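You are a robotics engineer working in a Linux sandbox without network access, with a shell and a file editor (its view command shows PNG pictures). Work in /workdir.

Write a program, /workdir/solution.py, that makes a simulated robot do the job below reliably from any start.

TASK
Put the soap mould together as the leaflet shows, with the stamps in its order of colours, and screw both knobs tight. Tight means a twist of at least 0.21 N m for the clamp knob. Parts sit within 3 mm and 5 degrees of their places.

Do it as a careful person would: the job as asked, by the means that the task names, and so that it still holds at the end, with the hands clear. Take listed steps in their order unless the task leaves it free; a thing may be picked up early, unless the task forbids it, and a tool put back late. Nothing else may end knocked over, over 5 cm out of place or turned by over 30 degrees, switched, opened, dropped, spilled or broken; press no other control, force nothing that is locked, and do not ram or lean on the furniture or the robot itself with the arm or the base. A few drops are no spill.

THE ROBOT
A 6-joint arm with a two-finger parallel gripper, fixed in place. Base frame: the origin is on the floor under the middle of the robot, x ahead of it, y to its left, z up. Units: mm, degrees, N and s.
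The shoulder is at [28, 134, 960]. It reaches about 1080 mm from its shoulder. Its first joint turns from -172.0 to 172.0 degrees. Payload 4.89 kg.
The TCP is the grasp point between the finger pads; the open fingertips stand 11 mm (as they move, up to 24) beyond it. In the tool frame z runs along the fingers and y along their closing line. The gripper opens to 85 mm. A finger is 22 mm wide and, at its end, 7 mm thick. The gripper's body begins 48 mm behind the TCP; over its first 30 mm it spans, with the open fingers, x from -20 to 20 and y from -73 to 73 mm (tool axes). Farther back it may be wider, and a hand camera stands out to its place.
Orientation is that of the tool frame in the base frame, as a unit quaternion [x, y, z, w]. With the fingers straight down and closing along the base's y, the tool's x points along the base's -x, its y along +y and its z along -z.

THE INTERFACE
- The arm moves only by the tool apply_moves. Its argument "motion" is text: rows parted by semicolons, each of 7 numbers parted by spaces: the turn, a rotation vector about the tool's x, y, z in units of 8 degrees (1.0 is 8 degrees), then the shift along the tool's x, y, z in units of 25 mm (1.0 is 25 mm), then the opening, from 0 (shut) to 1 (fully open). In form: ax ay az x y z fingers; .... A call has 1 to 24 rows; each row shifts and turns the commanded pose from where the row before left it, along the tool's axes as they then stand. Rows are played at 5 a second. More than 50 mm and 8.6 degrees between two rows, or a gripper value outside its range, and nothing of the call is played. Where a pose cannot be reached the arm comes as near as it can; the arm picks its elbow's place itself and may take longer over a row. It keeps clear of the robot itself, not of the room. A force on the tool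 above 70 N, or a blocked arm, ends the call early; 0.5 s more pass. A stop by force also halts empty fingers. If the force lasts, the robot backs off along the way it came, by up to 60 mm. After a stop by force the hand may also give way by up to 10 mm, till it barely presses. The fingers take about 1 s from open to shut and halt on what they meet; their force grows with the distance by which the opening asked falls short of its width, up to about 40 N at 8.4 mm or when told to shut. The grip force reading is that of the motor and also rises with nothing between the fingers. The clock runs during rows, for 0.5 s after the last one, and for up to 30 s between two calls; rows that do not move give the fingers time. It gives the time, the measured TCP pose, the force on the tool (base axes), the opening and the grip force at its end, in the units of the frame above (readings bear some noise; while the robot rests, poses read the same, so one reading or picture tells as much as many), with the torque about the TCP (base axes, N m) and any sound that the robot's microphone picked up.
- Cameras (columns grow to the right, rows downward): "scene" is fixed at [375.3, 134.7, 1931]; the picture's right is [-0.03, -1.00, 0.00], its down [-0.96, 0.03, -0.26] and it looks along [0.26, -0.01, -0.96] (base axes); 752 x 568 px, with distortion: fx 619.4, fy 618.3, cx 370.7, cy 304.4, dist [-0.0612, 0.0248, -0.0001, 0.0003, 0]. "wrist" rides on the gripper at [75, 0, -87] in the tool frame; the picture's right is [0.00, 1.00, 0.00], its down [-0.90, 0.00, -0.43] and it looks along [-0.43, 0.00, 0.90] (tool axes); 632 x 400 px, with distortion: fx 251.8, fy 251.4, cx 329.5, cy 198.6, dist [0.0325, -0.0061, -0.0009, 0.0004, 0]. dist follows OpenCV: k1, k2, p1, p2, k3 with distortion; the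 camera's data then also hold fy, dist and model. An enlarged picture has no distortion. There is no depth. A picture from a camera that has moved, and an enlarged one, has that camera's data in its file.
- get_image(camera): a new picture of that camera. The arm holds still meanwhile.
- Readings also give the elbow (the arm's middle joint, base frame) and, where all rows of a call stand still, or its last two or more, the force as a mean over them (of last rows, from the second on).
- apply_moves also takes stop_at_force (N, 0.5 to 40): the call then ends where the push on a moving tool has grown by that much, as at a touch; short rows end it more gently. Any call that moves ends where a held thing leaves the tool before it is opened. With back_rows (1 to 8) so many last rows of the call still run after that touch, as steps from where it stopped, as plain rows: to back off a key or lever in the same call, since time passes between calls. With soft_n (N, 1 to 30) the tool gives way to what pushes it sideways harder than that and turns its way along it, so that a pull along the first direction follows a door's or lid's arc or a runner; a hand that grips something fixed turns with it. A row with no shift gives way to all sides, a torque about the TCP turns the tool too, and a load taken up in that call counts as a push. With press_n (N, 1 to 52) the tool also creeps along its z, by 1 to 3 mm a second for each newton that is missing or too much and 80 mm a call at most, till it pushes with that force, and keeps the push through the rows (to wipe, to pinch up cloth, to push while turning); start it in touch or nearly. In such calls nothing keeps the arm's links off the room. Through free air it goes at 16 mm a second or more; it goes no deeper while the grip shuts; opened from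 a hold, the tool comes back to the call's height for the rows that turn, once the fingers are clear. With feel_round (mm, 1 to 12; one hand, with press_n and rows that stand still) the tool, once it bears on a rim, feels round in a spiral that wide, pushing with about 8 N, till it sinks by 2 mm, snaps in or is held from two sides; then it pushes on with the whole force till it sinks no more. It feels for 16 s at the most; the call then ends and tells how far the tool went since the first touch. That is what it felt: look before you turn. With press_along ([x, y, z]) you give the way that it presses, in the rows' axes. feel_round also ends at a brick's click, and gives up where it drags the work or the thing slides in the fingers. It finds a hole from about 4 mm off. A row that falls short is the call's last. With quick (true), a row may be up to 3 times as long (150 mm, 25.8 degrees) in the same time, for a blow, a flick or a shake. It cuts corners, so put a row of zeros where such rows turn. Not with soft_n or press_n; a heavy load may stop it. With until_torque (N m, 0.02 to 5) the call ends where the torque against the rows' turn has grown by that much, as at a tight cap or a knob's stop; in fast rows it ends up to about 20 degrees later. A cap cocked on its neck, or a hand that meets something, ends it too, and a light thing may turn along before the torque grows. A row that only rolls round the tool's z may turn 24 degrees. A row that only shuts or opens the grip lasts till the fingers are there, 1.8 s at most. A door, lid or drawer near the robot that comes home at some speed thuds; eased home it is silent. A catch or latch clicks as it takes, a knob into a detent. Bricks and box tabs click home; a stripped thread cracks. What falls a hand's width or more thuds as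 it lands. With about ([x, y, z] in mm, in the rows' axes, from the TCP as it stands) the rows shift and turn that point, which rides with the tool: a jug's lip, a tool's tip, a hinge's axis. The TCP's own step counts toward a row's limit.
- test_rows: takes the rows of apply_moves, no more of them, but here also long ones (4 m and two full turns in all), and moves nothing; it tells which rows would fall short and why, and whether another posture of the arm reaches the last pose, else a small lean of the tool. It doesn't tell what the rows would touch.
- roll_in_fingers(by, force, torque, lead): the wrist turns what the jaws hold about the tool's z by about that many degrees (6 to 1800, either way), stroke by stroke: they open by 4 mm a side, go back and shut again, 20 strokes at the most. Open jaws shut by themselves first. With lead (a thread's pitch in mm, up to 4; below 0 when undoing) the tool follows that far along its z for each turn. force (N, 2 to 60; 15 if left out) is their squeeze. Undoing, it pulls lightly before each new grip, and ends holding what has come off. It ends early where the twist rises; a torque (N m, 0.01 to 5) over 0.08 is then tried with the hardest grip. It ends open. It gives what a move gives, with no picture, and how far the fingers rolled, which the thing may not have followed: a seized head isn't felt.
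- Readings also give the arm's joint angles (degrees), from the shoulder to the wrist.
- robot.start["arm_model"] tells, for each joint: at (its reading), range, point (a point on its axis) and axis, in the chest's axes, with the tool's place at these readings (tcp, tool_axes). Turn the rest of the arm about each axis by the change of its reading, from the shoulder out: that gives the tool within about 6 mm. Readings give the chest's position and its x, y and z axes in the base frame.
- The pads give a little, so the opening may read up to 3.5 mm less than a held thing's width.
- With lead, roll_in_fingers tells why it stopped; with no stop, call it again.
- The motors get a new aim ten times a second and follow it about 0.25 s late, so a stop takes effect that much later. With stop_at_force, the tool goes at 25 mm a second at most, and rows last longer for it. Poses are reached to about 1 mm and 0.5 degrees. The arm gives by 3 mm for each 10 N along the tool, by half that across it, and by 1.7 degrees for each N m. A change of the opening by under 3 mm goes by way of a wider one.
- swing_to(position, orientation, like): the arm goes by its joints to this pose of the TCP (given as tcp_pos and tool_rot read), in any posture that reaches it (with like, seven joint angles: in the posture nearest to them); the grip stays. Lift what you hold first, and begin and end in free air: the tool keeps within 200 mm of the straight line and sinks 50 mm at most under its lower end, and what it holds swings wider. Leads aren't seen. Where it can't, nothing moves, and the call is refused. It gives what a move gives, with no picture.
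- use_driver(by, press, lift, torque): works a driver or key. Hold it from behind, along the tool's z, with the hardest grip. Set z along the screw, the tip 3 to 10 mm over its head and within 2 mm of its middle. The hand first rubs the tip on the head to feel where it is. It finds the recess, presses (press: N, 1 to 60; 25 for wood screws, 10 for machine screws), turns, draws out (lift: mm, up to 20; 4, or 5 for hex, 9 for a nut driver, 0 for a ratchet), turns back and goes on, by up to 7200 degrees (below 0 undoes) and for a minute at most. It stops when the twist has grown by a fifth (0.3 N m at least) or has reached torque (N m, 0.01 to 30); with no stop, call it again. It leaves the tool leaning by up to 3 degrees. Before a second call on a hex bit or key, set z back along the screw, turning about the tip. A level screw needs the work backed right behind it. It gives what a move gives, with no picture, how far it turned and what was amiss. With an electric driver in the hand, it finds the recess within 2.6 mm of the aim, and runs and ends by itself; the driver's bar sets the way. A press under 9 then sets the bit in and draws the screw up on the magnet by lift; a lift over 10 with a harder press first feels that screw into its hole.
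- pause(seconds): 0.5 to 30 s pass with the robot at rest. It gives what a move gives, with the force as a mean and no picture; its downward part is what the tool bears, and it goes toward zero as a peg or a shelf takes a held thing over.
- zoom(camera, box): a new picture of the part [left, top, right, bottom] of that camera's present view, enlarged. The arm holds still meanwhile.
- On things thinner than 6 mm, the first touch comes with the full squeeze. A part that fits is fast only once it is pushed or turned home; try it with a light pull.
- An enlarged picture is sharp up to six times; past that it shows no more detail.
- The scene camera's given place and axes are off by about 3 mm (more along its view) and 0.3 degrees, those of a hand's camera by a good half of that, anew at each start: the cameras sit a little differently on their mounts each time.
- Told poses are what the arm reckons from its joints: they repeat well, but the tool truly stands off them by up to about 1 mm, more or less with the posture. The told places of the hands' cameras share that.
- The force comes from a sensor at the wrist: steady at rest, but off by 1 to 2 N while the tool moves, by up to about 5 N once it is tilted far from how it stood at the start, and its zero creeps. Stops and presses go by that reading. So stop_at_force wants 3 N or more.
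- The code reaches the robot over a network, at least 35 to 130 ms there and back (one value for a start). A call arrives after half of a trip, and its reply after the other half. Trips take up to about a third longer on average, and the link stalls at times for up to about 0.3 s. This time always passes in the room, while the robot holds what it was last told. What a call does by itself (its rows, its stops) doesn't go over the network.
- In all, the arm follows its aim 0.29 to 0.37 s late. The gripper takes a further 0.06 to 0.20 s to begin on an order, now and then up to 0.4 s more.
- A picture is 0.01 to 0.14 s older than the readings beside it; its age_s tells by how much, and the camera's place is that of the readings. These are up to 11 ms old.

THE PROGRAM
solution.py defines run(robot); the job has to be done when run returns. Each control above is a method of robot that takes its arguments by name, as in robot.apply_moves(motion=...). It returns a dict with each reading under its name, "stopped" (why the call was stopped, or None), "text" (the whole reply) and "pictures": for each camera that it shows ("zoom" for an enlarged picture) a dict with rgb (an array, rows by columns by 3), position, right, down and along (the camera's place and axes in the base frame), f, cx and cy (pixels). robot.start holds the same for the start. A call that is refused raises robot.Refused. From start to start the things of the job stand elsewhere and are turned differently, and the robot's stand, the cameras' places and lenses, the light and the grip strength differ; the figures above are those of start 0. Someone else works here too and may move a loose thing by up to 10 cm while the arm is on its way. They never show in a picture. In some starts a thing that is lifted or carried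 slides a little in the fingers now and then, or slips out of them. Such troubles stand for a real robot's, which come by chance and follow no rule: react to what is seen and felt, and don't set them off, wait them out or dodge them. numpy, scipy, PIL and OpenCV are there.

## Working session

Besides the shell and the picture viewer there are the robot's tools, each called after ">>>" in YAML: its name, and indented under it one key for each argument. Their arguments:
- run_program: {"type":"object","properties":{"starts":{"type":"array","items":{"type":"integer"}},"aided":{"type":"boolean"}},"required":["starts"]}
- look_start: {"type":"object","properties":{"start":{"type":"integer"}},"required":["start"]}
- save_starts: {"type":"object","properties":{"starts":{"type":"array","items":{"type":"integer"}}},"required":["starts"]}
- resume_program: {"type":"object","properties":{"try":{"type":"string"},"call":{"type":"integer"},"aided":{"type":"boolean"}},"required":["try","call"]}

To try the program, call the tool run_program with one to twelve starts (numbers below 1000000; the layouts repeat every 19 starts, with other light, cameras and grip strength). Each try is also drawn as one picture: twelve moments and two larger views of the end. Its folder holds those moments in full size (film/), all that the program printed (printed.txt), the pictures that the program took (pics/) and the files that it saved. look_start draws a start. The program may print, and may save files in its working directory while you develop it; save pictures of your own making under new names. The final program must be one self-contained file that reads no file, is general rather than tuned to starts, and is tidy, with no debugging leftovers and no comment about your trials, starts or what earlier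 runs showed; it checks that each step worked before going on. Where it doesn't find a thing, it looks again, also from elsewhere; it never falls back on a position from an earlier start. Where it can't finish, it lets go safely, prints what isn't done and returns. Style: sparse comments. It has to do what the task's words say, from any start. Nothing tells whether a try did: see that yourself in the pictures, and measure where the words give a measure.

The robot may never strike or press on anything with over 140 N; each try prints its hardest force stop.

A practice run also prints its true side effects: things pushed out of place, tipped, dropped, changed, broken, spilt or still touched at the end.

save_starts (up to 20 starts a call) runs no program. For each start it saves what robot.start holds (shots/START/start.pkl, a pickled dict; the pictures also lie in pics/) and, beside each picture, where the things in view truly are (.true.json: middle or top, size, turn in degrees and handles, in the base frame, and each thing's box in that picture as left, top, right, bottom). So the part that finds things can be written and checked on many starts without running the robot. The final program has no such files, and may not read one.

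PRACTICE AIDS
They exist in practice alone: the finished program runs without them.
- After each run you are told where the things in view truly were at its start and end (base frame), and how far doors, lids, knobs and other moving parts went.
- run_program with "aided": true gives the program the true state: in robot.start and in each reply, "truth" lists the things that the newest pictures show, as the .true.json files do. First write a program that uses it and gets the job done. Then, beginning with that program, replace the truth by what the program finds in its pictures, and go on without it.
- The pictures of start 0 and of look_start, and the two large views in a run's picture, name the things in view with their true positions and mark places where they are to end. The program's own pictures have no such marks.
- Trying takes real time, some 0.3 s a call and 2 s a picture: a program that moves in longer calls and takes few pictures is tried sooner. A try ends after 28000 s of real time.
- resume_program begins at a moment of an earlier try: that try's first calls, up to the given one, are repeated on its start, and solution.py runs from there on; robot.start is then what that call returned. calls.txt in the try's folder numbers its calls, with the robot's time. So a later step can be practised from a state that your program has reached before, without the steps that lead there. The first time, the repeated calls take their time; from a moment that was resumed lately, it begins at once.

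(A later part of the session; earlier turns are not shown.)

```bash
cd /workdir; cat src/a_geometry.py src/b_kit.py src/c_arm.py
```

```text
"""Assembles the soap mould from its leaflet. Units: mm, degrees, N; poses are 4 x 4 matrices."""
import functools
import itertools

import cv2
import numpy as np
from scipy import ndimage, optimize
from scipy.spatial.transform import Rotation

X, Y, Z = np.eye(3)


class Trouble(Exception):
    """A step went wrong in a way that a new look and a new try may mend."""


# ---------------------------------------------------------------- poses

def unit(v):
    return v / (np.linalg.norm(v, axis=-1, keepdims=True) + 1e-12)


def pose(rotation, position):
    T = np.eye(4)
    T[:3, :3], T[:3, 3] = rotation, position
    return T


def shift(x=0.0, y=0.0, z=0.0):
    return pose(np.eye(3), (x, y, z))


def turn(axis, degrees):
    return pose(cv2.Rodrigues(np.radians(degrees) * np.asarray(axis, float))[0], 0)


def twist(step):
    """The pose of a shift and a rotation vector in degrees."""
    return shift(*step[:3]) @ turn(step[3:], 1)


def inv(T):
    return pose(T[:3, :3].T, -T[:3, :3].T @ T[:3, 3])


def carry(T, points):
    return np.asarray(points, float) @ T[:3, :3].T + T[:3, 3]


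def gap(A, B):
    """Shift and rotation vector from A to B, in A's axes."""
    D = inv(A) @ B
    return np.r_[D[:3, 3], Rotation.from_matrix(D[:3, :3]).as_rotvec(degrees=True)]


def apart(A, B):
    step = gap(A, B)
    return np.linalg.norm(step[:3]), np.linalg.norm(step[3:])


def angle(u, v):
    return np.degrees(np.arccos(np.clip(unit(u) @ unit(v), -1, 1)))


def bearing(v):
    return np.degrees(np.arctan2(v[1], v[0]))


def swing(u, v):
    """The shortest turn that takes direction u to v."""
    axis = np.cross(u, v)
    return turn(unit(axis) if np.linalg.norm(axis) > 1e-9 else X, angle(u, v))


def about(point, T):
    return shift(*point) @ T @ shift(*-np.asarray(point, float))


def raised(T, height):
    return shift(z=height) @ T


def downward(position, heading, pitch=0.0):
    """A tool pose with the fingers down and the camera's side toward the heading."""
    return shift(*position) @ turn(Z, heading) @ turn(X, 180) @ turn(Y, pitch)


class Solid:
    """A box, or a cylinder round its own z."""

    def __init__(self, T, half, disc=False):
        self.T, self.half, self.disc = T, np.asarray(half, float), disc

    def moved(self, T):
        return Solid(T @ self.T, self.half, self.disc)

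    def distance(self, points):
        local = np.abs((points - self.T[:3, 3]) @ self.T[:3, :3])
        if self.disc:
            over = np.stack([np.hypot(local[..., 0], local[..., 1]), local[..., 2]], -1) - self.half[1:]
        else:
            over = local - self.half
        return np.sqrt((np.maximum(over, 0) ** 2).sum(-1)) + np.minimum(over.max(-1), 0)

    def entry(self, start, end, grow=0.0):
        """The share of the way from start to end at which a line enters; over 1 if it does not."""
        local, way = (start - self.T[:3, 3]) @ self.T[:3, :3], (end - start) @ self.T[:3, :3] + 1e-9
        half = self.half * ((0.85, 0.85, 1) if self.disc else 1) + grow
        a, b = (-half - local) / way, (half - local) / way
        enter, leave = np.minimum(a, b).max(-1), np.maximum(a, b).min(-1)
        return np.where((enter < leave) & (leave > 0), enter, np.inf)

    def hides(self, eye, points, grow=0.0):
        return self.entry(eye, points, grow) < 1

    def skin(self, spacing):
        """Points all over the surface."""
        axes = [np.linspace(-h, h, int(np.ceil(2 * h / spacing)) + 1) for h in self.half]
        grid = np.stack(np.meshgrid(*axes, indexing="ij"), -1).reshape(-1, 3)
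        grid = grid[(np.abs(grid) >= self.half - 1e-6).any(1)]
        if self.disc:
            grid[:, :2] *= np.minimum(1, self.half[0] / (np.hypot(*grid[:, :2].T) + 1e-9))[:, None]
        return carry(self.T, grid)


def block(xs, ys, zs, disc=False):
    low, high = np.sort([xs, ys, zs], axis=1).T
    return Solid(shift(*(low + high) / 2), (high - low) / 2, disc)


class Obstacles:
    def __init__(self, solids):
        self.solids = solids
        self.poses, self.halves = np.array([s.T for s in solids]), np.array([s.half for s in solids])

    def room(self, points, radii=0.0):
        """The least distance to some balls, counted up to 30 mm."""
        middle = (points.min(0) + points.max(0)) / 2
        spread = (np.linalg.norm(points - middle, axis=1) + radii).max()
        local = np.einsum("ni,nij->nj", middle - self.poses[:, :3, 3], self.poses[:, :3, :3])
        bounds = np.linalg.norm(np.maximum(np.abs(local) - self.halves, 0), axis=1) - spread
        least = 30.0
        for index in np.argsort(bounds):
            if bounds[index] > least or least < -3:
                break
            least = min(least, (self.solids[index].distance(points) - radii).min())
        return least

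    def ground(self, points, depth=120.0):
        """The height of the first surface under each point."""
        middle, spread = points.mean(0), np.ptp(points, axis=0).max()
        shares = [solid.entry(points, points - depth * Z, -1.2)
                  for solid in self.solids if solid.distance(middle) < spread + depth]
        return points[:, 2] + 1.2 - depth * np.clip(np.min(shares + [np.ones(len(points))], axis=0), 0, 1)


# ---------------------------------------------------------------- the kit
# The mould's frame lies in the middle of the base's top face, x pointing away from the red mark.
# A part's frame lies in its middle, x along its length, z up as it is fitted, slots toward +y.

MAT, TABLE = -18.0, -27.0
MAT_X, MAT_Y = (-238.0, 118.0), (-449.0, 449.0)
TABLE_X, TABLE_Y = (-275.0, 575.0), (-660.0, 660.0)
WALL_TOP = 40.0
STUD_Y, STUD_TOP = 139.0, 68.5
BENCH_HEIGHT = 740.0
HUES = {"green": 125, "blue": 220, "yellow": 47, "pink": 348}
MATERIALS = {  # hue, saturation and value, with the leaflet's paper at 200
    "green": ((105, 155), (0.22, 1), (40, 999)), "blue": ((205, 235), (0.36, 1), (40, 999)),
    "yellow": ((43, 62), (0.47, 1), (70, 999)), "pink": ((315, 359), (0.17, 0.55), (70, 999)),
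    "brown": ((10, 29), (0.17, 0.62), (45, 190)), "wood": ((28, 45), (0.14, 0.55), (115, 999)),
    "white": ((0, 360), (0, 0.14), (150, 999)), "black": ((0, 360), (0, 0.5), (0, 72))}


def edge(a, b, normal_1, normal_2, spacing=4.0):
    """Rows of point, direction and the normals of the two faces that meet there."""
    a, b = np.asarray(a, float), np.asarray(b, float)
    length = np.linalg.norm(b - a)
    margin = min(1.5, 0.3 * length) / length
    share = np.linspace(margin, 1 - margin, max(3, int(length / spacing)))[:, None]
    return np.hstack([a + share * (b - a), np.tile(np.r_[unit(b - a), normal_1, normal_2], (len(share), 1))])


def ring(centre, radius, slopes=(90, 90), count=24, lobes=0.0):
    """A round edge between two faces whose normals rise by these slopes."""
    turns = np.arange(count) * 2 * np.pi / count

    def rim(t):
        return (radius - lobes * (1 + np.cos(8 * t)))[:, None] * np.c_[np.cos(t), np.sin(t), 0 * t]

    along = unit(rim(turns + 1e-3) - rim(turns - 1e-3))
    normals = [np.cos(slope) * np.cross(along, Z) + np.sin(slope) * Z for slope in np.radians(slopes)]
    return np.hstack([centre + rim(turns), along, *normals])


def marking(xs, ys, spacing=4.0):
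    corners = [(xs[i], ys[j], 0) for i, j in ((0, 0), (1, 0), (1, 1), (0, 1))]
    return [edge(a, b, Z, Z, spacing) for a, b in zip(corners, corners[1:] + corners[:1])]


def prism(outline, depth, axes=(X, Y, Z)):
    """The edges of a counter-clockwise outline drawn out along the third axis."""
    u, v, w = axes
    corners = [a * u + b * v for a, b in outline]
    lines = []
    for a, b, c in zip(corners, corners[1:] + corners[:1], corners[2:] + corners[:2]):
        normal, following = unit(np.cross(b - a, w)), unit(np.cross(c - b, w))
        for face in (w, -w):
            lines.append(edge(a + face * depth / 2, b + face * depth / 2, face, normal))
        if np.cross(normal, following) @ w > 0:
            lines.append(edge(b - w * depth / 2, b + w * depth / 2, normal, following))
    return lines


def slotted(length, width, slots, depth, flipped=False):
    """A rectangle with slots, given as (place, width), in its upper side."""
    outline = [(-length / 2, -width / 2), (length / 2, -width / 2), (length / 2, width / 2)]
    for place, size in sorted(slots, reverse=True):
        outline += [(place + size / 2, width / 2), (place + size / 2, width / 2 - depth),
                    (place - size / 2, width / 2 - depth), (place - size / 2, width / 2)]
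    outline.append((-length / 2, width / 2))
    return [(-a, -b) for a, b in outline] if flipped else outline


class Shape:
    def __init__(self, name, size, lines, material, twins=(), disc=False):
        self.name, self.size, self.material = name, np.array(size, float), material
        self.edges = np.vstack(lines)
        self.line = np.concatenate([[i] * len(rows) for i, rows in enumerate(lines)])
        self.twins = [np.eye(4)] + list(twins)  # turns that leave it the same
        self.disc = disc
        self.solid = Solid(np.eye(4), self.size / 2, disc)


def wall(name, size, slots):
    lines = prism(slotted(size[0], size[1], slots, 4), size[2])
    return Shape(name, size, lines, "wood", [turn(Y, 180)])


def divider(name, length, places, from_below):
    outline = slotted(length, 40, [(place, 4.5) for place in places], 20, from_below)
    return Shape(name, (length, 4, 40), prism(outline, 4, (X, Z, -Y)), "white", [turn(Z, 180)])


def clamp_bar():
    lines = prism(slotted(185.4, 19.5, [(0, 169.5)], 7.5, True), 36, (X, Z, -Y))
    lines += [ring(9.75 * Z, 4.85), ring(-2.25 * Z, 4.85, (-90, -90))]
    return Shape("clamp bar", (185.4, 36, 19.5), lines, "brown", [turn(Z, 180)])


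def stamp(colour):
    lines = [ring(4.5 * Z, 17, (90, 0), 48), ring(-6 * Z, 17, (-90, 0), 48)]
    return Shape(colour + " stamp", (34, 34, 12), lines, colour, [turn(Z, a) for a in range(15, 360, 15)], True)


def knob():
    lines = [ring(9 * s * Z, radius, (90 * s, 90 * s)) for s in (1, -1) for radius in (6.05, 4.3)]
    lines += [ring(z * Z, radius, slopes, 64, 0.96) for z, radius, slopes in (
        (8.9, 14.6, (90, 45)), (7.3, 16, (45, 0)), (-4.7, 16, (0, -45)), (-6.3, 14.6, (-45, -90)))]
    return Shape("knob", (32, 32, 18), lines, "black", [turn(Z, a) for a in range(45, 360, 45)], True)


def mould_base():
    lines = marking((-97.9, 97.9), (-164.8, 164.8), 8) + marking((-97.9, -87.9), (-59.4, 59.4))[:3]
    for x in (-78, 78):
        lines += marking((x - 6.1, x + 6.1), (-155.6, 155.6), 8)
    lines += [ring((x, y, 6.45), 3, count=16) for x, y in PEGS]
    lines += [ring((0, y, STUD_TOP), 3, count=16) for y in (-STUD_Y, STUD_Y)]
    base = Shape("base", (196, 330, 18), lines, "wood")
    base.solid = block((-98, 98), (-165, 165), (MAT, 0))
    return base


def leaflet_pose(x, y, yaw):
    """The leaflet standing with the middle of its foot at x, y; its own x runs to the right, its y up."""
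    return shift(x, y, TABLE + 5) @ turn(Z, yaw - 90) @ turn(X, 60) @ shift(y=148.5)


PEGS = [(x, y) for x in (37, -37) for y in (90, 30, -30, -90)]  # in the leaflet's reading order
SIDE = wall("mould side", (309.4, 12, 45), [(-123, 10.5), (-60, 4.5), (0, 4.5), (60, 4.5), (123, 10.5)])
END = wall("mould end", (151, 10, 40), [(0, 4.5)])
LONG = divider("long divider", 243, (-60, 0, 60), False)
SHORT = divider("short divider", 151, (0,), True)
BAR, KNOB, BASE = clamp_bar(), knob(), mould_base()
STAMPS = {colour: stamp(colour) for colour in HUES}
LEAFLET = Shape("leaflet", (420, 297, 2), marking((-210, 210), (-148.5, 148.5), 10), "white")
LEAFLET_ROOM = block((-290, 290), (-150, 170), (-200, 35)).moved(leaflet_pose(150, 0, 0))  # where the leaflet may stand
KIT = {SIDE: 2, END: 2, LONG: 1, SHORT: 3, BAR: 2, KNOB: 2, **{shape: 2 for shape in STAMPS.values()}}


class Place:
    """Where a part belongs, and how far above that it meets its peg, slot or stud.

    A board goes in corner first: tipping holds its roll and pitch and how far short of the slot's corner it starts.
    """

    def __init__(self, shape, T, mouth, tipping=None):
        self.shape, self.T, self.mouth, self.tipping = shape, T, mouth, tipping


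def places(order):
    """The leaflet's steps, given its order of colours."""
    return ([Place(STAMPS[colour], shift(x, y, 6), 6.5) for colour, (x, y) in zip(order, PEGS)]
            + [Place(SIDE, shift(78 * s, 0, 17.5) @ turn(Z, 90 * s), 5, (8, 1, 1.8, 1.8)) for s in (1, -1)]
            + [Place(END, shift(0, 123 * s, 20) @ turn(Z, 90 + 90 * s), 40, (8, 2, 1.5, 1.8)) for s in (1, -1)]
            + [Place(LONG, shift(0, 0, 20) @ turn(Z, 90), 40, (10, 1.3, 1.5, 1.6))]
            + [Place(SHORT, shift(0, y, 20), 40, (10, 2, 1.5, 1.6)) for y in (0, 60, -60)]
            + [Place(BAR, shift(0, STUD_Y * s, 42.25), STUD_TOP - 40) for s in (1, -1)]
            + [Place(KNOB, shift(0, STUD_Y * s, 61), STUD_TOP - 52) for s in (1, -1)])


def fixtures():
    """What stands fast, in the mould's frame."""
    solids = [block(TABLE_X, TABLE_Y, (TABLE - 60, TABLE)), block(MAT_X, MAT_Y, (TABLE - 5, MAT)), BASE.solid,
              block((TABLE_X[1] + 10, 800), (-800, 800), (-800, 1500))]
    for sign in (-1, 1):
        solids.append(block((-1500, 800), (sign * 672, sign * 900), (-800, 1500)))
        solids.append(block((-4, 4), (sign * STUD_Y - 4, sign * STUD_Y + 4), (0, STUD_TOP), True))
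        solids += [block((x * 74, x * 111), (sign * 140, sign * 178), (MAT, MAT + 10)) for x in (-1, 1)]
    solids += [block((x - 3.5, x + 3.5), (y - 3.5, y + 3.5), (0, 6.5), True) for x, y in PEGS]
    for x, (y, slot) in itertools.product((-105, -15), zip((215, 259, 302, 341, 380, 419), (5.5, 5.5) + (2.5,) * 4)):
        solids += [block((x - 8, x + 8), (y + s * slot, y + s * (slot + 7)), (MAT, MAT + 13)) for s in (-1, 1)]
    return solids


# ---------------------------------------------------------------- the arm

FULL_OPEN = 85.0
ROLL_LIMIT = 167.0
CAMERA_PITCH = 25.5
CAMERA = shift(75, 0, -87) @ turn(Y, -CAMERA_PITCH) @ turn(Z, 90)


def tip_length(opening):
    """How far the fingertips stand beyond the TCP."""
    return np.sqrt(57.5 ** 2 - (opening / 2 - 5.7) ** 2) - 33


def finger_solids(opening):
    tip, inner = tip_length(opening), opening / 2
    solids = [block((-20, 20), (-38, 38), (-100, -62))]
    for s in (-1, 1):
        solids += [block((-11, 11), (s * inner, s * (inner + 7.5)), (tip - 18, tip)),
                   block((-11, 11), (s * inner, s * (inner + 14)), (tip - 37, tip - 18)),
                   block((-16, 16), (s * inner, s * (inner + 32)), (tip - 55, tip - 37)),
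                   block((-20, 20), (s * 8, s * max(inner + 33, 54)), (-64, tip - 55)),
                   block((-14, 14), (s * 30, s * 75), (-96, -56))]
    return solids


@functools.lru_cache(None)
def hand_balls(opening):
    """The fingers and the rest of the hand, each as points and radii in the tool's frame."""
    solids = finger_solids(opening)
    fingers = np.vstack([solid.skin(5) for solid in solids if solid.half[0] < 12])
    links = np.vstack([solid.skin(12) for solid in solids if solid.half[0] >= 12])
    balls = np.array([(0, 0, -105, 45), (0, 0, -140, 45), (0, 0, -175, 45), (81, 0, -100, 26), (55, 0, -118, 17),
                      (-48, 0, -95, 24), (-48, 0, -118, 24)], float)
    return (fingers, 0.0), (links, 2.0), (balls[:, :3], balls[:, 3])


class Arm:
    UPPER, FORE, OFFSET, WRIST, TOOL = 425.0, 392.0, 134.0, 100.0, 242.0

    def __init__(self, robot):
        self.robot = robot
        self.origin = np.add(robot.start["chest position"], robot.start["arm_model"]["point"][0])
        self.opening = FULL_OPEN
        self.read(robot.start)
        self.aim = self.T

    def read(self, reply):
        self.reply = reply
        self.T = pose(Rotation.from_quat(reply["tool_rot"]).as_matrix(), reply["tcp_pos"])
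        self.force = np.array(reply.get("mean force", reply["contact_force"]))
        self.width = reply["gripper_width"]
        return reply

    def posture(self, T):
        """The last joint's angle and the links as balls, or None if T is out of reach."""
        z = T[:3, 2]
        wrist = T[:3, 3] - self.TOOL * z
        offset = wrist - self.origin
        if np.hypot(*offset[:2]) < 260:
            return None
        pan = np.arctan2(offset[1], offset[0]) - np.arcsin(self.OFFSET / np.hypot(*offset[:2]))
        ahead, left = np.array([np.cos(pan), np.sin(pan), 0]), np.array([-np.sin(pan), np.cos(pan), 0])
        if abs(z @ left) > 0.9:
            return None
        outward = unit(np.cross(z, left))
        knuckle = wrist - self.WRIST * outward
        span = knuckle - self.OFFSET * left - self.origin
        length = np.linalg.norm(span)
        if not 190 < length < self.UPPER + self.FORE - 8:
            return None
        lift = np.arctan2(span @ ahead, span[2]) - np.arccos(
            (self.UPPER ** 2 + length ** 2 - self.FORE ** 2) / (2 * self.UPPER * length))
        elbow = self.origin + self.UPPER * (np.sin(lift) * ahead + np.cos(lift) * Z)
        roll = np.degrees(np.arctan2(z @ np.cross(-outward, T[:3, 0]), -outward @ T[:3, 0]))
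        links = [(wrist + 60 * z, wrist - 30 * z, 3, 48), (wrist, knuckle - 30 * outward, 3, 48),
                 (knuckle, self.origin + span - 30 * left, 4, 50), (self.origin + span, elbow, 8, 48),
                 (elbow - 20 * left, elbow + 160 * left, 3, 68)]
        return (roll, np.vstack([np.linspace(a, b, n) for a, b, n, _ in links]),
                np.concatenate([[r] * n for _, _, n, r in links]))

    def reaches(self, T):
        found = self.posture(T)
        return found is not None and abs(found[0]) < ROLL_LIMIT

    def between(self, A, B, stride=45.0, sweep=8.0):
        """Poses from A to B in a straight line, the wrist rolling the way that its joint allows."""
        tilt = swing(A[:3, 2], B[:3, 2])
        lean = gap(np.eye(4), tilt)[3:]
        roll = gap(pose((tilt @ A)[:3, :3], 0), pose(B[:3, :3], 0))[5]
        ends = self.posture(A), self.posture(B)
        if None not in ends:
            travel = ends[1][0] - ends[0][0]
            pan = bearing(B[:3, 3] - self.origin) - bearing(A[:3, 3] - self.origin)
            roll += 360 * round((travel - pan - roll) / 360)
        count = max(np.linalg.norm(B[:3, 3] - A[:3, 3]) / stride, (abs(roll) + np.linalg.norm(lean)) / sweep, 1)
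        return [pose((turn(lean, s) @ A @ turn(Z, s * roll))[:3, :3], A[:3, 3] + s * (B[:3, 3] - A[:3, 3]))
                for s in np.linspace(0, 1, int(np.ceil(count)) + 1)[1:]]

    def play(self, poses, **options):
        """Moves through the poses, one row each. True if nothing ended the move early."""
        for first in range(0, len(poses), 24):
            rows = []
            for T in poses[first:first + 24]:
                step = gap(self.aim, T)
                rows.append(" ".join("%.5f" % v for v in (*step[3:] / 8, *step[:3] / 25, self.opening / FULL_OPEN)))
                self.aim = T
            reply = self.read(self.robot.apply_moves(motion="; ".join(rows), **options))
            if reply["stopped"] or "out of reach" in reply["text"]:
                self.aim = self.T
                return False
        return True

    def move(self, *stops, stride=45.0, rest=0, **options):
        poses, last = [], self.aim
        for T in stops:
            if max(apart(last, T)) > 0.01:
                poses += poses[-1:] + self.between(last, T, stride)
            last = T
        return self.play((poses or [last]) + [last] * rest, **options)

    def travel(self, *stops, rest=0):
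        """A move through free air; the reckoned aim is trimmed by the readings before and after it."""
        self.aim = self.aim @ twist(0.7 * gap(self.aim, self.T))
        return self.move(*stops, rest=rest)

    def settle(self, T, within=0.25):
        """Brings the tool as near to T as it will come. Each try starts higher, as small steps are ignored."""
        self.travel(T, rest=1)
        for _ in range(3):
            error = gap(self.T, T)
            if np.hypot(*error[:2]) < within and abs(error[2]) < 1 and np.abs(error[3:]).max() < 0.2:
                break
            self.aim = self.T
            self.play([raised(T, 3), raised(T, 1.5), T, T])

    def set_fingers(self, opening):
        self.opening = float(np.clip(opening, 0, FULL_OPEN))
        self.play([self.aim])

    def still(self):
        """The force at rest."""
        self.play([self.aim] * 2)
        return self.force
```

```bash
cd /workdir; cat src/d_vision.py src/e_bench.py
```

```text
# ---------------------------------------------------------------- pictures and edge fitting

class View:
    """An enlarged picture from the hand's camera."""

    def __init__(self, picture, eye, opening):
        self.eye, self.opening, self.rgb = eye, opening, picture["rgb"]
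        axes = np.array([picture["right"], picture["down"], picture["along"]], float).T
        self.told = pose(Rotation.from_matrix(axes).as_matrix(), picture["position"])
        self.f, self.centre = picture["f"], np.array([picture["cx"], picture["cy"]])
        self.levels = {}

    @property
    def T(self):
        return self.told @ self.eye.error

    @property
    def tool(self):
        return self.told @ inv(self.eye.mount)

    def level(self, n):
        if n not in self.levels:
            self.levels[n] = cv2.pyrDown(self.level(n - 1)) if n else self.rgb.astype(np.float32)
        return self.levels[n]

    def project(self, points):
        local = carry(inv(self.T), points)
        return local[..., :2] / np.maximum(local[..., 2:], 1) * self.f + self.centre

    def ray(self, pixel):
        return self.T[:3, :3] @ np.r_[(np.asarray(pixel) - self.centre) / self.f, 1]

    def frames(self, pixels, border=4):
        return ((pixels > border) & (pixels < np.array(self.rgb.shape[1::-1]) - 1 - border)).all(-1)

    def shows(self, points, solids=(), grow=1.0):
        """Which points lie in the picture with neither the fingers nor the solids before them."""
        seen = self.frames(self.project(points))
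        eye, tool = self.T[:3, 3], self.tool
        for solid in [part.moved(tool) for part in finger_solids(self.opening)] + list(solids):
            if seen.any():
                seen[seen] = ~solid.hides(eye, points[seen], grow)
        return seen

    def free(self):
        """A mask of the pixels that the fingers leave free."""
        mask = np.pad(np.ones(np.array(self.rgb.shape[:2]) - 2, np.uint8), 1)
        for solid in finger_solids(self.opening)[1:]:
            if solid.T[2, 3] > -70:
                outline = self.project(carry(self.tool, solid.skin(200)))
                hull = cv2.convexHull(np.clip(outline, -9000, 9000).astype(np.int32))
                cv2.fillConvexPoly(mask, hull, 0)
                cv2.polylines(mask, [hull], True, 0, int(self.f / 40))
        return mask

    def colours(self, points):
        pixels = self.project(points).astype(np.float32)
        grid = pixels.reshape(len(pixels), -1, 2)
        return cv2.remap(self.level(0), grid[..., 0], grid[..., 1], cv2.INTER_LINEAR).reshape(*pixels.shape[:-1], 3)


class Eye:
    """The hand's camera: where it is told to sit, and how far it truly sits from there."""

    def __init__(self, robot, arm):
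        self.robot, self.arm = robot, arm
        self.lens = robot.start["pictures"]["wrist"]
        self.size = np.array(self.lens["rgb"].shape[1::-1], float)
        self.error, self.mount, self.mounts = np.eye(4), CAMERA, []

    def zoom(self, middle, times):
        half = self.size / times / 2
        middle = np.clip(middle, half, self.size - half)
        reply = self.robot.zoom(camera="wrist", box=[float(v) for v in (*middle - half, *middle + half)])
        view = View(reply["pictures"]["zoom"], self, self.arm.width)
        self.mounts.append(gap(CAMERA, inv(self.arm.T) @ view.told))
        self.mount = CAMERA @ twist(np.median(self.mounts, axis=0))
        return view

    def pixels(self, tool, points):
        local = carry(inv(tool @ self.mount), points)
        flat = local[..., :2] / np.maximum(local[..., 2:], 1)
        spread = (flat ** 2).sum(-1, keepdims=True)
        k1, k2 = self.lens["dist"][:2]
        warp = 1 + k1 * np.minimum(spread, 2.5) + k2 * np.minimum(spread, 2.5) ** 2
        return flat * warp * self.lens["f"] + (self.lens["cx"], self.lens["cy"])

    def shoot(self, points, least=2.5, most=6.0):
        """As few pictures as hold the points, each enlarged at least so many times."""
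        pixels = self.pixels(self.arm.T, points)
        pixels = pixels[((pixels > 0) & (pixels < self.size)).all(1)]
        if not len(pixels):
            return []
        low, high = pixels.min(0) - 7, pixels.max(0) + 7
        counts = np.ceil((high - low) / self.size * least).astype(int)
        cell = (high - low) / counts
        times = min(most, (self.size / cell).min())
        middles = [low + cell * (np.array(index) + 0.5) for index in np.ndindex(*counts)]
        return [self.zoom(m, times) for m in middles if (np.abs(pixels - m) < cell / 2).all(1).any()]

    def panorama(self):
        return [self.zoom(self.size * (u, v), 2.4) for v in (0.21, 0.6) for u in (0.3, 0.7)]


class Trace:
    """The edges of a shape that one view shows, and the picture's contrast across them."""
    STEP = 0.5

    def __init__(self, shape, T, view, solids):
        self.view = view
        eye = carry(inv(T), view.T[:3, 3])
        sight = unit(eye - shape.edges[:, :3])
        facing = np.maximum((sight * shape.edges[:, 6:9]).sum(1), (sight * shape.edges[:, 9:]).sum(1))
        keep = (facing > 0.07) & (np.abs((sight * shape.edges[:, 3:6]).sum(1)) < 0.93)
        if not shape.disc:
            keep &= ~shape.solid.hides(eye, shape.edges[:, :3], -0.4)
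        keep[keep] = view.shows(carry(T, shape.edges[keep, :3]), solids, 0.8)
        self.edges, self.line = shape.edges[keep], shape.line[keep]

    def scan(self, T, reach):
        view = self.view
        points = carry(T, self.edges[:, :3])
        self.origin = view.project(points)
        along = unit(view.project(points + self.edges[:, 3:6] @ T[:3, :3].T) - self.origin)
        self.across = along[:, ::-1] * (1, -1)
        self.scale = view.f / np.median(carry(inv(view.T), points)[:, 2])
        self.reach = max(2.0, reach * self.scale)
        level = int(np.clip(np.ceil(np.log2(self.reach / 14)), 0, 3))
        self.grain = 2 ** level
        count = int((self.reach / self.grain + 3) / self.STEP)
        steps = np.arange(-count, count + 1) * self.STEP
        self.offsets = steps * self.grain
        line = (self.origin / self.grain)[:, None] + steps[:, None] * self.across[:, None]
        profile = 0
        for aside in (-1.2, 0, 1.2):
            grid = (line + aside * along[:, None]).astype(np.float32)
            profile = profile + cv2.remap(view.level(level), grid[..., 0], grid[..., 1], cv2.INTER_CUBIC,
                                          borderMode=cv2.BORDER_REPLICATE) / 3
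        slope = ndimage.gaussian_filter1d(profile, 0.75 / self.STEP, axis=1, order=1) / self.STEP
        light = ndimage.uniform_filter1d(profile.mean(2), 9, axis=1)
        self.contrast = np.linalg.norm(slope, axis=2) / (light + 40)
        self.strength = self.contrast ** 2 / (self.contrast ** 2 + 0.03 ** 2)

    def match(self):
        """For each sample the offset of the likeliest edge, and its strength."""
        c = self.contrast
        peak = np.zeros(c.shape, bool)
        peak[:, 1:-1] = (c[:, 1:-1] >= c[:, :-2]) & (c[:, 1:-1] > c[:, 2:])
        merit = peak * self.strength * c ** 0.3 * np.exp(-(self.offsets / self.reach) ** 2)
        best = np.clip(merit.argmax(1), 1, c.shape[1] - 2)
        rows = np.arange(len(best))
        before, at, after = c[rows, best - 1], c[rows, best], c[rows, best + 1]
        fine = np.clip((before - after) / (2 * (before - 2 * at + after) - 1e-9), -1, 1)
        return self.offsets[best] + fine * self.STEP * self.grain, self.strength[rows, best] * peak[rows, best]

    def slopes(self, T):
        """Pixels across each edge for a step of the part (six numbers) and of the camera (six more)."""
        to_camera = inv(self.view.T) @ T
        local = carry(to_camera, self.edges[:, :3])
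        sideways = -(self.across * local[:, :2]).sum(1) / local[:, 2]
        push = np.c_[self.across, sideways] * self.view.f / local[:, 2:]
        own = push @ to_camera[:3, :3]
        return np.hstack([own, np.radians(np.cross(self.edges[:, :3], own)), -push, -np.radians(np.cross(local, push))])


def traces_of(shape, T, views, solids):
    near = [s for s in solids if s.distance(T[:3, 3]) < shape.size.max() / 2 + 120
            and (s.T[2, 3] + np.abs(s.T[2, :3]) @ s.half > T[2, 3] - shape.size.min() / 2 + 2)]
    traces = [Trace(shape, T, view, near) for view in views
              if view.frames(view.project(carry(T, shape.edges[::7, :3]))).any()]
    return [trace for trace in traces if len(trace.edges) > 5]


def slide(traces, T, moves, reach):
    """Of some small steps of the part, the one that lays most of its edges on contrast."""
    total = np.zeros(len(moves))
    for trace in traces:
        trace.scan(T, reach)
        index = np.rint((trace.slopes(T)[:, :6] @ moves.T - trace.offsets[0]) / (trace.STEP * trace.grain))
        inside = (index >= 0) & (index < len(trace.offsets))
        merit = trace.strength * np.minimum(trace.contrast / 0.15, 1) ** 0.5
        found = np.take_along_axis(merit, np.where(inside, index, 0).astype(int), 1) * inside
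        total += (found / np.sqrt(np.bincount(trace.line)[trace.line])[:, None]).sum(0)
    return moves[np.argmax(total - 1e-3 * np.linalg.norm(moves, axis=1))]


def tally(traces, T):
    """How much edge the pictures bear out, and how much is in sight; short edges count for more than their length."""
    found = total = 0.0
    for trace in traces:
        trace.scan(T, 0.8)
        offset, strength = trace.match()
        hits = np.minimum(strength / 0.5, 1) * (np.abs(offset) < np.hypot(1.2, 0.5 * trace.scale))
        weights = 1 / np.sqrt(np.bincount(trace.line)[trace.line])
        found, total = found + hits @ weights, total + weights.sum()
    return found, total


def fit(shape, T, views, solids=(), slack=(3, 3, 1, 1, 1, 2), search=0.0, reaches=(2, 1.2, 0.7, 0.5), eye=None):
    """Lays a shape's edges on those in the views. Gives its pose and the share of them that is borne out.

    slack is how far the pose may be from T, along and round its own axes; search is the radius of a first
    search over the table; with eye, that camera's error is fitted too.
    """
    traces = traces_of(shape, T, views, solids)
    if not traces:
        return T, 0.0
    if search:
        span = np.linspace(-search, search, 2 * int(min(search / 0.6, 12)) + 1)
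        moves = np.array([(x, y, 0) for x in span for y in span]) @ T[:3, :3]
        T = T @ twist(slide(traces, T, np.hstack([moves, 0 * moves]), 1.3 * search))
        traces = traces_of(shape, T, views, solids) or traces
    guess, count = T, 12 if eye else 6
    stiffness = 1 / np.r_[slack, 2, 2, 2, 0.3, 0.3, 0.3][:count] ** 2
    for reach in reaches:
        slopes, offsets, weights, widths = [], [], [], []
        for trace in traces:
            trace.scan(T, reach)
            offset, strength = trace.match()
            noise = np.hypot(0.5 * trace.grain, 0.12 * trace.scale)
            slopes.append(trace.slopes(T)[:, :count] / noise)
            offsets.append(offset / noise)
            weights.append(strength ** 2 / np.sqrt(np.bincount(trace.line)[trace.line]))
            widths.append(np.full(len(offset), max(1.0, 0.25 * trace.reach / noise)))
        slopes, offsets, weights, widths = map(np.concatenate, (slopes, offsets, weights, widths))
        drift = np.r_[gap(guess, T), gap(np.eye(4), eye.error) if eye else []]
        step = np.zeros(count)
        for loosen in (3, 2, 1.4, 1, 1):
            trust = weights / (1 + ((offsets - slopes @ step) / (widths * loosen)) ** 2) ** 2
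            step = np.linalg.solve(slopes.T @ (slopes * trust[:, None]) + np.diag(stiffness),
                                   slopes.T @ (trust * offsets) - stiffness * drift)
        T = T @ twist(step[:6])
        if eye:
            eye.error = eye.error @ twist(step[6:])
    found, total = tally(traces, T)
    return T, (found + 1.5) / (total + 3)


# ---------------------------------------------------------------- the bench and the ways across it

class Part:
    def __init__(self, shape, T):
        self.shape, self.T = shape, T
        self.fitted, self.tight, self.failures = False, False, 0

    @property
    def solid(self):
        return self.shape.solid.moved(self.T)


def floor_at(point):
    """The height of what lies under a point of the mould's frame."""
    if abs(point[0]) < BASE.size[0] / 2 and abs(point[1]) < BASE.size[1] / 2:
        return 0.0
    return MAT if MAT_X[0] < point[0] < MAT_X[1] and MAT_Y[0] < point[1] < MAT_Y[1] else TABLE


class Bench:
    """What is known to stand within reach."""

    def __init__(self, arm):
        self.arm = arm
        self.mould = self.frame = self.leaflet = self.held = self.hold = None
        self.fixed = [block((300, 1400), (-900, 1100), (0, BENCH_HEIGHT + 100))]
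        self.parts, self.gone = [], []

    def set_mould(self, T):
        self.mould = T
        self.frame = shift(*T[:3, 3]) @ turn(Z, bearing(T[:3, 0]))
        self.fixed = [solid.moved(self.frame) for solid in fixtures()]
        self.fixed.append(self.leaflet or LEAFLET_ROOM.moved(self.frame))

    def set_leaflet(self, T):
        self.fixed[-1] = self.leaflet = block((-214, 214), (-155, 152), (-130, 3)).moved(T)

    def local(self, points):
        return carry(inv(self.frame), points)

    def missing(self, shape):
        return KIT[shape] - sum(part.shape is shape for part in self.parts)

    def forget(self, part):
        self.parts.remove(part)
        self.gone.append(part)

    def solids(self, *without):
        return self.fixed + [part.solid for part in self.parts if part not in without and part is not self.held]

    def room(self, T, obstacles, opening, load=None):
        """How much room the hand, its load and the arm have with the tool at T."""
        posture = self.arm.posture(T)
        if posture is None or abs(posture[0]) > ROLL_LIMIT:
            return -np.inf
        groups = hand_balls(round(opening)) + ((load,) if load else ())
        least = 30.0
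        for points, radii in groups:
            least = min(least, obstacles.room(carry(T, points), radii))
            if least < -3:
                return least
        return min(least, obstacles.room(posture[1], posture[2] + 12))

    def route(self, goal):
        """The corners of the lowest clear way from the tool's place to the goal."""
        arm, obstacles = self.arm, Obstacles(self.solids())
        opening = max(arm.width, arm.opening)
        load = loose_load = None
        if self.held:
            points = carry(self.hold, self.held.shape.solid.skin(6))
            load, loose_load = (points, 0.0), (points, 0.12 * np.linalg.norm(points, axis=1))

        def clear(A, B, margin):
            return all(self.room(T, obstacles, opening, loose_load if margin > 8 else load) > margin
                       for T in arm.between(A, B, 14))

        start = arm.aim
        tight = [min(self.room(T, obstacles, opening, load), 8) - 1.5 for T in (start, goal)]
        low = max(start[2, 3], goal[2, 3])
        if min(tight) > 6 and clear(start, goal, 20):
            return [goal]
        for pull, detour in ((0, False), (0.7, False), (0, True), (0.7, True)):
            for lift in (0, 12, 25, 40, 60, 85, 120, 170, 230):
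                corners = []
                for T in (start, goal):
                    rise = low + lift - T[2, 3]
                    corners.append(shift(*(rise * Z + pull * rise * unit((arm.origin - T[:3, 3]) * (1, 1, 0)))) @ T)
                if detour:
                    corners.insert(1, downward((550, 180, low + lift), 190))
                if (all(clear(A, B, 11) for A, B in zip(corners, corners[1:]))
                        and clear(start, corners[0], tight[0]) and clear(corners[-1], goal, tight[1])):
                    return corners + [goal]
        raise Trouble("there is no clear way for the hand")

    def go(self, goal, rest=1):
        if not self.arm.travel(*self.route(goal), rest=rest):
            raise Trouble("the move ended early: %s" % (self.arm.reply["stopped"] or "out of reach"))

    def vantage(self, target, distance, lean, around=0.0, above=12.0):
        """A clear tool pose from which the camera sees the target at this distance and lean from upright.

        around is the side that it looks from, 0 being the robot's; above is the sight line's angle to the fingers.
        """
        obstacles = Obstacles(self.solids())
        toward = bearing(self.arm.origin - target) % 360
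        wanted = (turn(Z, toward + around) @ turn(Y, lean))[:3, 2]
        spare = (turn(Z, toward) @ turn(Y, 55))[:3, 2]
        for share, stretch, heading in itertools.product(np.linspace(0, 1, 11), (1, 1.25), (0, -35, 35)):
            away = unit(wanted + share * (spare - wanted))
            T = downward((0, 0, 0), toward + heading)
            T = swing((T @ turn(Y, -above))[:3, 2], -away) @ T
            T = shift(*(target + stretch * distance * away - carry(T, CAMERA[:3, 3]))) @ T
            if self.room(T, obstacles, self.arm.opening) > 18:
                return T
        raise Trouble("there is no clear place to look from")
```

```bash
cd /workdir; cat src/f_find.py
```

```text
# ---------------------------------------------------------------- finding things

class Mosaic:
    """The pictures from one place, laid out on a level plane; rows run along its x, columns along its y."""

    def __init__(self, views, frame, xs, ys, grain=1.0):
        self.plane = frame @ shift(xs[0], ys[0]) @ np.diag([grain, grain, 1, 1])
        size = int((ys[1] - ys[0]) / grain), int((xs[1] - xs[0]) / grain)
        total, weight = np.zeros(size[::-1] + (3,), np.float32), np.zeros(size[::-1], np.float32)
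        for view in views:
            plane = inv(view.T) @ self.plane
            lens = np.array([[view.f, 0, view.centre[0]], [0, view.f, view.centre[1]], [0, 0, 1]])
            warp = functools.partial(cv2.warpPerspective, M=lens @ plane[:3, [1, 0, 3]], dsize=size,
                                     flags=cv2.INTER_LINEAR | cv2.WARP_INVERSE_MAP)
            ahead = np.add.outer(plane[2, 0] * np.arange(size[1]), plane[2, 1] * np.arange(size[0])) + plane[2, 3] > 0
            share = warp(cv2.distanceTransform(view.free(), cv2.DIST_L1, 3)) * ahead
            blur = max(0.1, 0.4 * grain * view.f / abs(carry(inv(frame), view.T[:3, 3])[2]))
            total += warp(cv2.GaussianBlur(view.level(0), (0, 0), blur)) * share[..., None]
            weight += share
        self.valid = weight > 1
        self.rgb = total / np.maximum(weight, 1e-3)[..., None]

    def place(self, pixel):
        return carry(self.plane, (*pixel, 0))

    def edge_field(self):
        """Each pixel's edge as a vector at twice its normal's angle, at most 1 long."""
        logs = np.log(self.rgb + 25)
        down, across = (cv2.Scharr(logs, cv2.CV_32F, dx, 1 - dx, scale=1 / 32) for dx in (0, 1))
        field = np.dstack([(down ** 2 - across ** 2).sum(2), 2 * (down * across).sum(2)])
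        inside = cv2.erode(self.valid.astype(np.uint8), np.ones((3, 3)))
        return field * (inside / (np.linalg.norm(field, axis=2) + 0.06 ** 2))[..., None]


def hsv(rgb):
    """Hue in degrees, saturation and value."""
    rgb = np.asarray(rgb, np.float32)
    return np.moveaxis(cv2.cvtColor(rgb.reshape(-1, 1, 3) + 1, cv2.COLOR_RGB2HSV).reshape(rgb.shape), -1, 0)


def patches(mask, least):
    """The pixels of each connected patch."""
    labels, _ = ndimage.label(cv2.morphologyEx(mask.astype(np.uint8), cv2.MORPH_OPEN, np.ones((3, 3))))
    found = [np.argwhere(labels[box] == n + 1) + (box[0].start, box[1].start)
             for n, box in enumerate(ndimage.find_objects(labels))]
    return [pixels for pixels in found if len(pixels) >= least]


def find_base(views):
    """The base's pose, by its red mark."""
    mosaic = Mosaic(views, shift(z=BENCH_HEIGHT - TABLE), (250, 1100), (-450, 900))
    hue, saturation, _ = hsv(mosaic.rgb)
    for pixels in patches(mosaic.valid & (np.abs((hue + 182) % 360 - 180) < 16) & (saturation > 0.35), 500):
        middle = pixels.mean(0)
        spread, axes = np.linalg.eigh(np.cov(pixels.T))
        width, length = np.sqrt(12 * spread)
        if width < 16 and 100 < length < 135:
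            place = mosaic.place(middle)
            T = shift(*place) @ turn(Z, bearing(axes[:, 0] * np.sign(axes[:, 0] @ place[:2]))) @ shift(x=93)
            T, backing = fit(BASE, T, views, slack=(6, 6, 6, 0.3, 0.3, 2), search=8, reaches=(5, 3, 2, 1))
            if backing > 0.5:
                return T
    return None


def find_leaflet(view, frame):
    """The leaflet's pose, by its pale margin against the table."""
    pale = cv2.GaussianBlur(np.log((view.level(0)[..., 2] + 10) / (view.level(0)[..., 0] + 10)), (0, 0), 1.5)
    rim, outward = [], []
    for x in np.linspace(-200, 200, 16):
        rim, outward = rim + [(x, -148.5, 0)], outward + [-Y]
    for y, side in itertools.product(np.linspace(-140, 20, 10), (-1, 1)):
        rim, outward = rim + [(210 * side, y, 0)], outward + [side * X]
    places = np.array([(x, y, 0) for x in range(100, 300, 4) for y in range(-140, 140, 4)], float)
    best = -np.inf, None
    for yaw in np.arange(-24, 24, 1.5):
        lead = 0
        for step in (-10, 8):
            points = carry(leaflet_pose(0, 0, yaw), np.add(rim, step * np.array(outward))) + places[:, None]
            pixels = view.project(carry(frame, points)).astype(np.float32)
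            lead = lead - np.sign(step) * cv2.remap(pale, pixels[..., 0], pixels[..., 1], cv2.INTER_LINEAR,
                                                    borderMode=cv2.BORDER_REPLICATE).mean(1)
        if lead.max() > best[0]:
            best = lead.max(), frame @ leaflet_pose(*places[lead.argmax(), :2], yaw)
    T, backing = fit(LEAFLET, best[1], [view], slack=(6, 6, 6, 1, 2, 2), reaches=(7, 4, 2.5, 1.5))
    return T if backing > 0.5 else None


def read_plan(view, leaflet):
    """The paper's colour, and the stamps' colours peg by peg, from the panel that shows the mould from above."""
    xs, ys = np.arange(10, 195, 0.5), np.arange(-62, -140, -0.5)
    panel = view.colours(carry(leaflet, np.stack(np.broadcast_arrays(xs, ys[:, None], 0), -1)))
    white = np.percentile(panel, 80, axis=(0, 1))
    hue, saturation, value = hsv(panel / white * 200)
    found = patches(ndimage.binary_fill_holes((saturation > 0.3) & (value > 25)), 8000)
    if len(found) != 1:
        return None
    low, high = np.percentile(found[0], [0.5, 99.5], axis=0)
    red = found[0][(np.abs((hue + 182) % 360 - 180) < 12)[tuple(found[0].T)] & (saturation > 0.55)[tuple(found[0].T)]]
    if len(red) < 100:
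        return None
    way = np.sign(np.median(red[:, 0]) - (low + high)[0] / 2)
    hues = []
    for peg in PEGS:
        row, column = np.rint((low + high) / 2 - way * (high - low) * peg / BASE.size[:2]).astype(int)
        hues.append(hsv(np.mean(panel[row - 5:row + 6, column - 5:column + 6] / white * 200, axis=(0, 1)))[0])
    order = [min(HUES, key=lambda colour: abs((h - HUES[colour] + 180) % 360 - 180)) for h in hues]
    return (white, order) if all(order.count(colour) == KIT[STAMPS[colour]] for colour in HUES) else None


def looks_like(material, rgb):
    hue, saturation, value = hsv(rgb)
    (h0, h1), (s0, s1), (v0, v1) = MATERIALS[material]
    return ((hue - h0) % 360 <= h1 - h0) & (s0 <= saturation) & (saturation <= s1) & (v0 <= value) & (value <= v1)


class Layer:
    """The table as the pictures from several places show it at one height: what lies at that height agrees."""
    GRAIN = 1.5

    def __init__(self, stations, frame, xs, ys, white):
        self.frame = frame
        self.mosaics = [Mosaic(views, frame, xs, ys, self.GRAIN) for views in stations]
        self.count = np.maximum(sum(mosaic.valid.astype(np.float32) for mosaic in self.mosaics), 1)
        self.edges = sum(mosaic.edge_field() for mosaic in self.mosaics) / self.count[..., None]
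        self.white = white

    def share(self, material):
        return sum(looks_like(material, m.rgb * (200 / self.white)) * m.valid / self.count for m in self.mosaics)

    def lines(self):
        """The middles and directions of the straight edges."""
        ends = [cv2.createLineSegmentDetector().detect(np.clip(m.rgb[..., 0], 0, 255).astype(np.uint8))[0]
                for m in self.mosaics]
        ends = np.vstack([np.zeros((0, 4))] + [e.reshape(-1, 4) for e in ends if e is not None])[:, ::-1]
        lines = []
        for a, b in sorted(ends.reshape(-1, 2, 2), key=lambda ab: -np.linalg.norm(ab[0] - ab[1])):
            if np.linalg.norm(b - a) * self.GRAIN > 35 and not any(
                    np.linalg.norm((a + b) / 2 - middle) < 40 and np.abs(np.array([a - middle, b - middle]) @ across).max() < 1.2
                    for middle, _, across in lines):
                along = unit(b - a)
                lines.append(((a + b) / 2, along, np.array([-along[1], along[0]])))
        return lines

    def discs(self, shape):
        """Scores and places of round patches of the shape's colour."""
        radius = np.hypot(*np.mgrid[-20:21, -20:21]) * self.GRAIN / (shape.size[0] / 2)
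        core, rim = (radius > 0.4) & (radius < 0.9), (radius > 1.3) & (radius < 1.7)
        score = cv2.filter2D(self.share(shape.material), -1, core / core.sum() - rim / rim.sum())
        peaks = np.argwhere((score > 0.25) & (score == ndimage.maximum_filter(score, 21)))
        return [(score[tuple(peak)], shift(*self.mosaics[0].place(peak))) for peak in peaks]

    def rectangles(self, material, length, width):
        """Scores and poses of level rectangles of this size and colour."""
        long, short = round(length / self.GRAIN), round(width / self.GRAIN)
        maps = np.dstack([self.edges, self.share(material)]).astype(np.float32)
        size = np.array([long + 50, short + 6])
        found = []
        for middle, along, across in self.lines:
            origin = middle - size[0] * along - size[1] * across
            strip = cv2.warpAffine(maps, np.c_[across, along, origin][::-1], 2 * size[::-1],
                                   flags=cv2.INTER_LINEAR | cv2.WARP_INVERSE_MAP)
            crosswise = strip[..., :2] @ (along[0] ** 2 - along[1] ** 2, 2 * along[0] * along[1])
            flanks = np.maximum(cv2.blur(-crosswise, (1, long)), 0)
            heads = np.maximum(cv2.blur(crosswise, (short, 2)), 0) + 0.1
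            colour = cv2.blur(strip[..., 2], (max(short - 2, 1), long))
            score = np.minimum(colour / 0.6, 1) * np.cbrt(
                np.roll(flanks, short // 2, 1) * np.roll(flanks, short // 2 - short, 1)
                * np.sqrt(np.roll(heads, long // 2, 0) * np.roll(heads, long // 2 - long, 0)))
            score = score[long // 2:-long // 2, short // 2:-short // 2]
            peak = np.unravel_index(score.argmax(), score.shape)
            if score[peak] > 0.25:
                place = self.mosaics[0].place(origin + (peak[0] + long // 2) * along + (peak[1] + short // 2) * across)
                found.append((score[peak], pose((self.frame @ turn(Z, bearing(along)))[:3, :3], place)))
        return found


def upward(T):
    """Which of a part's axes is nearest to upright."""
    return int(np.abs(T[2, :3]).argmax())


def colour_match(shape, T, views, solids, white):
    """The share of the part's upper face that has its colour."""
    up = upward(T)
    grid = np.array(list(itertools.product((-0.8, -0.45, 0.45, 0.8), repeat=3))) * shape.size / 2
    if shape.disc:
        grid[:, :2] *= 0.8 if up == 2 else 0.5
    grid[:, up] = np.sign(T[2, up]) * shape.size[up] / 2
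    points = carry(T, grid)
    near = [solid for solid in solids if solid.distance(T[:3, 3]) < shape.size.max() / 2 + 120]
    seen = [points[view.shows(points, near, -0.5)] for view in views]
    colours = [view.colours(some) for view, some in zip(views, seen) if len(some)]
    return looks_like(shape.material, np.vstack(colours) * (200 / white)).mean() if colours else 0.5


def rest_poses(shape, T, solids):
    """The ways that a part could lie at about T, level or leaning on what is under it."""
    obstacles, up = Obstacles(solids), upward(T)
    level = pose((swing(T[:3, up] * np.sign(T[2, up]), Z) @ T)[:3, :3], T[:3, 3])
    foot = shape.solid.skin(max(2.5, shape.size.max() / 60)) @ level[:3, :3].T
    foot = foot[foot[:, 2] < foot[:, 2].min() + 0.01] * (1, 1, 0)
    found = []
    for nudge in (0 * X, 5 * X, -5 * X, 5 * Y, -5 * Y):
        heights = obstacles.ground(T[:3, 3] + nudge + foot + (shape.size[up] / 2 + 8) * Z)
        plane = optimize.linprog([0, 0, 1], -foot - Z, -heights, bounds=(None, None)).x
        if plane is not None:
            normal = unit(np.r_[-plane[:2], 1])
            rest = pose((swing(Z, normal) @ level)[:3, :3], (*T[:2, 3], plane[2] + shape.size[up] / 2 / normal[2]))
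            if abs(rest[2, 3] - T[2, 3]) < 11 and all(np.any(np.array(apart(rest, old)) > (2, 2.5)) for old in found):
                found.append(rest)
    return found


class Sighting:
    """Some views of one part."""

    def __init__(self, shape, views, solids, white):
        self.shape, self.views, self.solids, self.white = shape, views, solids, white

    def fit(self, T, slack, reaches=(1.8, 1.2, 0.7, 0.5), search=0.0):
        """The pose near T that fits best, and how sure it is by edges and colour."""
        T, backing = fit(self.shape, T, self.views, self.solids, slack, search, reaches)
        return T, backing * min(1, 0.3 + colour_match(self.shape, T, self.views, self.solids, self.white) / 0.8)

    def best(self, fits):
        return max(fits, key=lambda found: found[1] + 0.06 * self.shape.disc * found[0][2, 2])

    def evidence(self, T):
        found, total = tally(traces_of(self.shape, T, self.views, self.solids), T)
        return found - 0.3 * total

    def held(self, hold):
        """How a part that sat like this sits in the fingers now, and how sure that is."""
        shape, tool, across = self.shape, self.views[0].tool, np.abs(hold[1, :3]) > 0.7

        def fit_from(guess, give, reaches=(2.5, 1.5, 0.7, 0.5)):
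            slack = np.r_[np.where(across, 0.5, give), np.where(across, 1.3 * give, 0.5)]
            return fit(shape, guess, self.views, self.solids, slack, 0, reaches)

        T, sureness = fit_from(tool @ hold, 1, (1.8, 1.2, 0.7, 0.5))
        guesses = [T]
        if sureness < 0.88:
            pitches = np.arange(-4, 5) * (8 if shape.disc else 4)
            guesses += [tool @ shift(x, 0, z) @ about(15 * Z, turn(Y, pitch)) @ hold
                        for x, z, pitch in itertools.product((-8, -4, 0, 4, 8), (-4, 0, 4, 8, 12), pitches)]
            guesses = sorted((fit_from(guess, 4, (2.5, 1.2))[0] for guess in guesses), key=self.evidence)[-6:] + [T]
        slid, better = max((fit_from(guess, 8) for guess in guesses), key=lambda found: self.evidence(found[0]))
        gain = self.evidence(slid) - self.evidence(T)
        if gain > 1 or gain > 0 and max(apart(T, slid)) > 2.5:
            T, sureness = slid, better
        return inv(tool) @ T, sureness

    def recognise(self, T, search):
        """Like fit, for a part that lies loose and may be tilted or either way up."""
        shape = self.shape
        slack = (4, 4, 3, 6, 6, 10) if shape.disc else (4, 4, 3, 3, 3, 3)
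        T, _ = self.best(self.fit(guess, slack, reaches, radius) for guess in [T] + rest_poses(shape, T, self.solids)
                         for radius, reaches in ((0, (1.8, 1.2, 0.7)), (search, (3, 2, 1.2, 0.7))))
        spins = [turn(Z, yaw) for yaw in ((0, 15, 30) if shape is KNOB else (0,))]
        T, sureness = self.best(self.fit(T @ flip @ spin, (2, 2, 2, 2, 2, 8))
                                for flip in (np.eye(4), turn(X, 180)) for spin in spins)
        resting = [self.fit(guess, (1, 1, 0.5, 0.5, 0.5, 2)) for guess in rest_poses(shape, T, self.solids)]
        return max([(T, sureness - 0.03)] + resting, key=lambda found: found[1])


def take_stock(stations, bench, xs, ys, white, heights):
    """Adds to the bench's list the missing parts that lie on this stretch of the table, at one of these heights."""
    views = sum(stations, [])
    layer = functools.lru_cache(None)(lambda z: Layer(stations, bench.frame @ shift(z=z), xs, ys, white))

    def hints(shape):
        if shape.disc:
            return [hint for z in {15 * round((z + 6) / 15) for z in heights} for hint in layer(z).discs(shape)]
        return [(score, T @ shift(z=-shape.size[up] / 2) @ turn(X, 90 * (2 - up)))
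                for up in (2, 1) for z in {5 * round((z + shape.size[up]) / 5) for z in heights}
                for score, T in layer(z).rectangles(shape.material, shape.size[0], shape.size[3 - up])]

    def taken(shape, T):
        core = carry(T, np.outer(np.linspace(-0.3, 0.3, 9), X) * shape.size)
        inside = [part.solid.distance(core) < shape.size.min() / 2 for part in bench.parts]
        inside += [bench.leaflet.distance(core) < 6, BASE.solid.distance(bench.local(core)) < 0]
        return (np.any(inside, axis=0).mean() > 0.5 or abs(bench.local(T[:3, 3])[1]) > TABLE_Y[1] - 10
                or sum(part.shape is shape and apart(part.T, T)[0] < 12 for part in bench.gone) > 1)

    for shape in sorted(KIT, key=lambda shape: -shape.size[0]):
        tried, found = [], []
        sighting = Sighting(shape, views, bench.solids(), white)
        for score, T in sorted(hints(shape) if bench.missing(shape) else [], key=lambda hint: -hint[0]):
            if len(tried) < 2 + 2 * bench.missing(shape) and all(apart(T, old)[0] > 12 for old in tried) and not taken(shape, T):
                tried.append(T)
                T, sureness = sighting.recognise(T, 4)
                found.append((score + sureness, T))
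        for merit, T in sorted(found, key=lambda pair: -pair[0]):
            if merit > 1.05 and bench.missing(shape) and not taken(shape, T):
                bench.parts.append(Part(shape, T))
```

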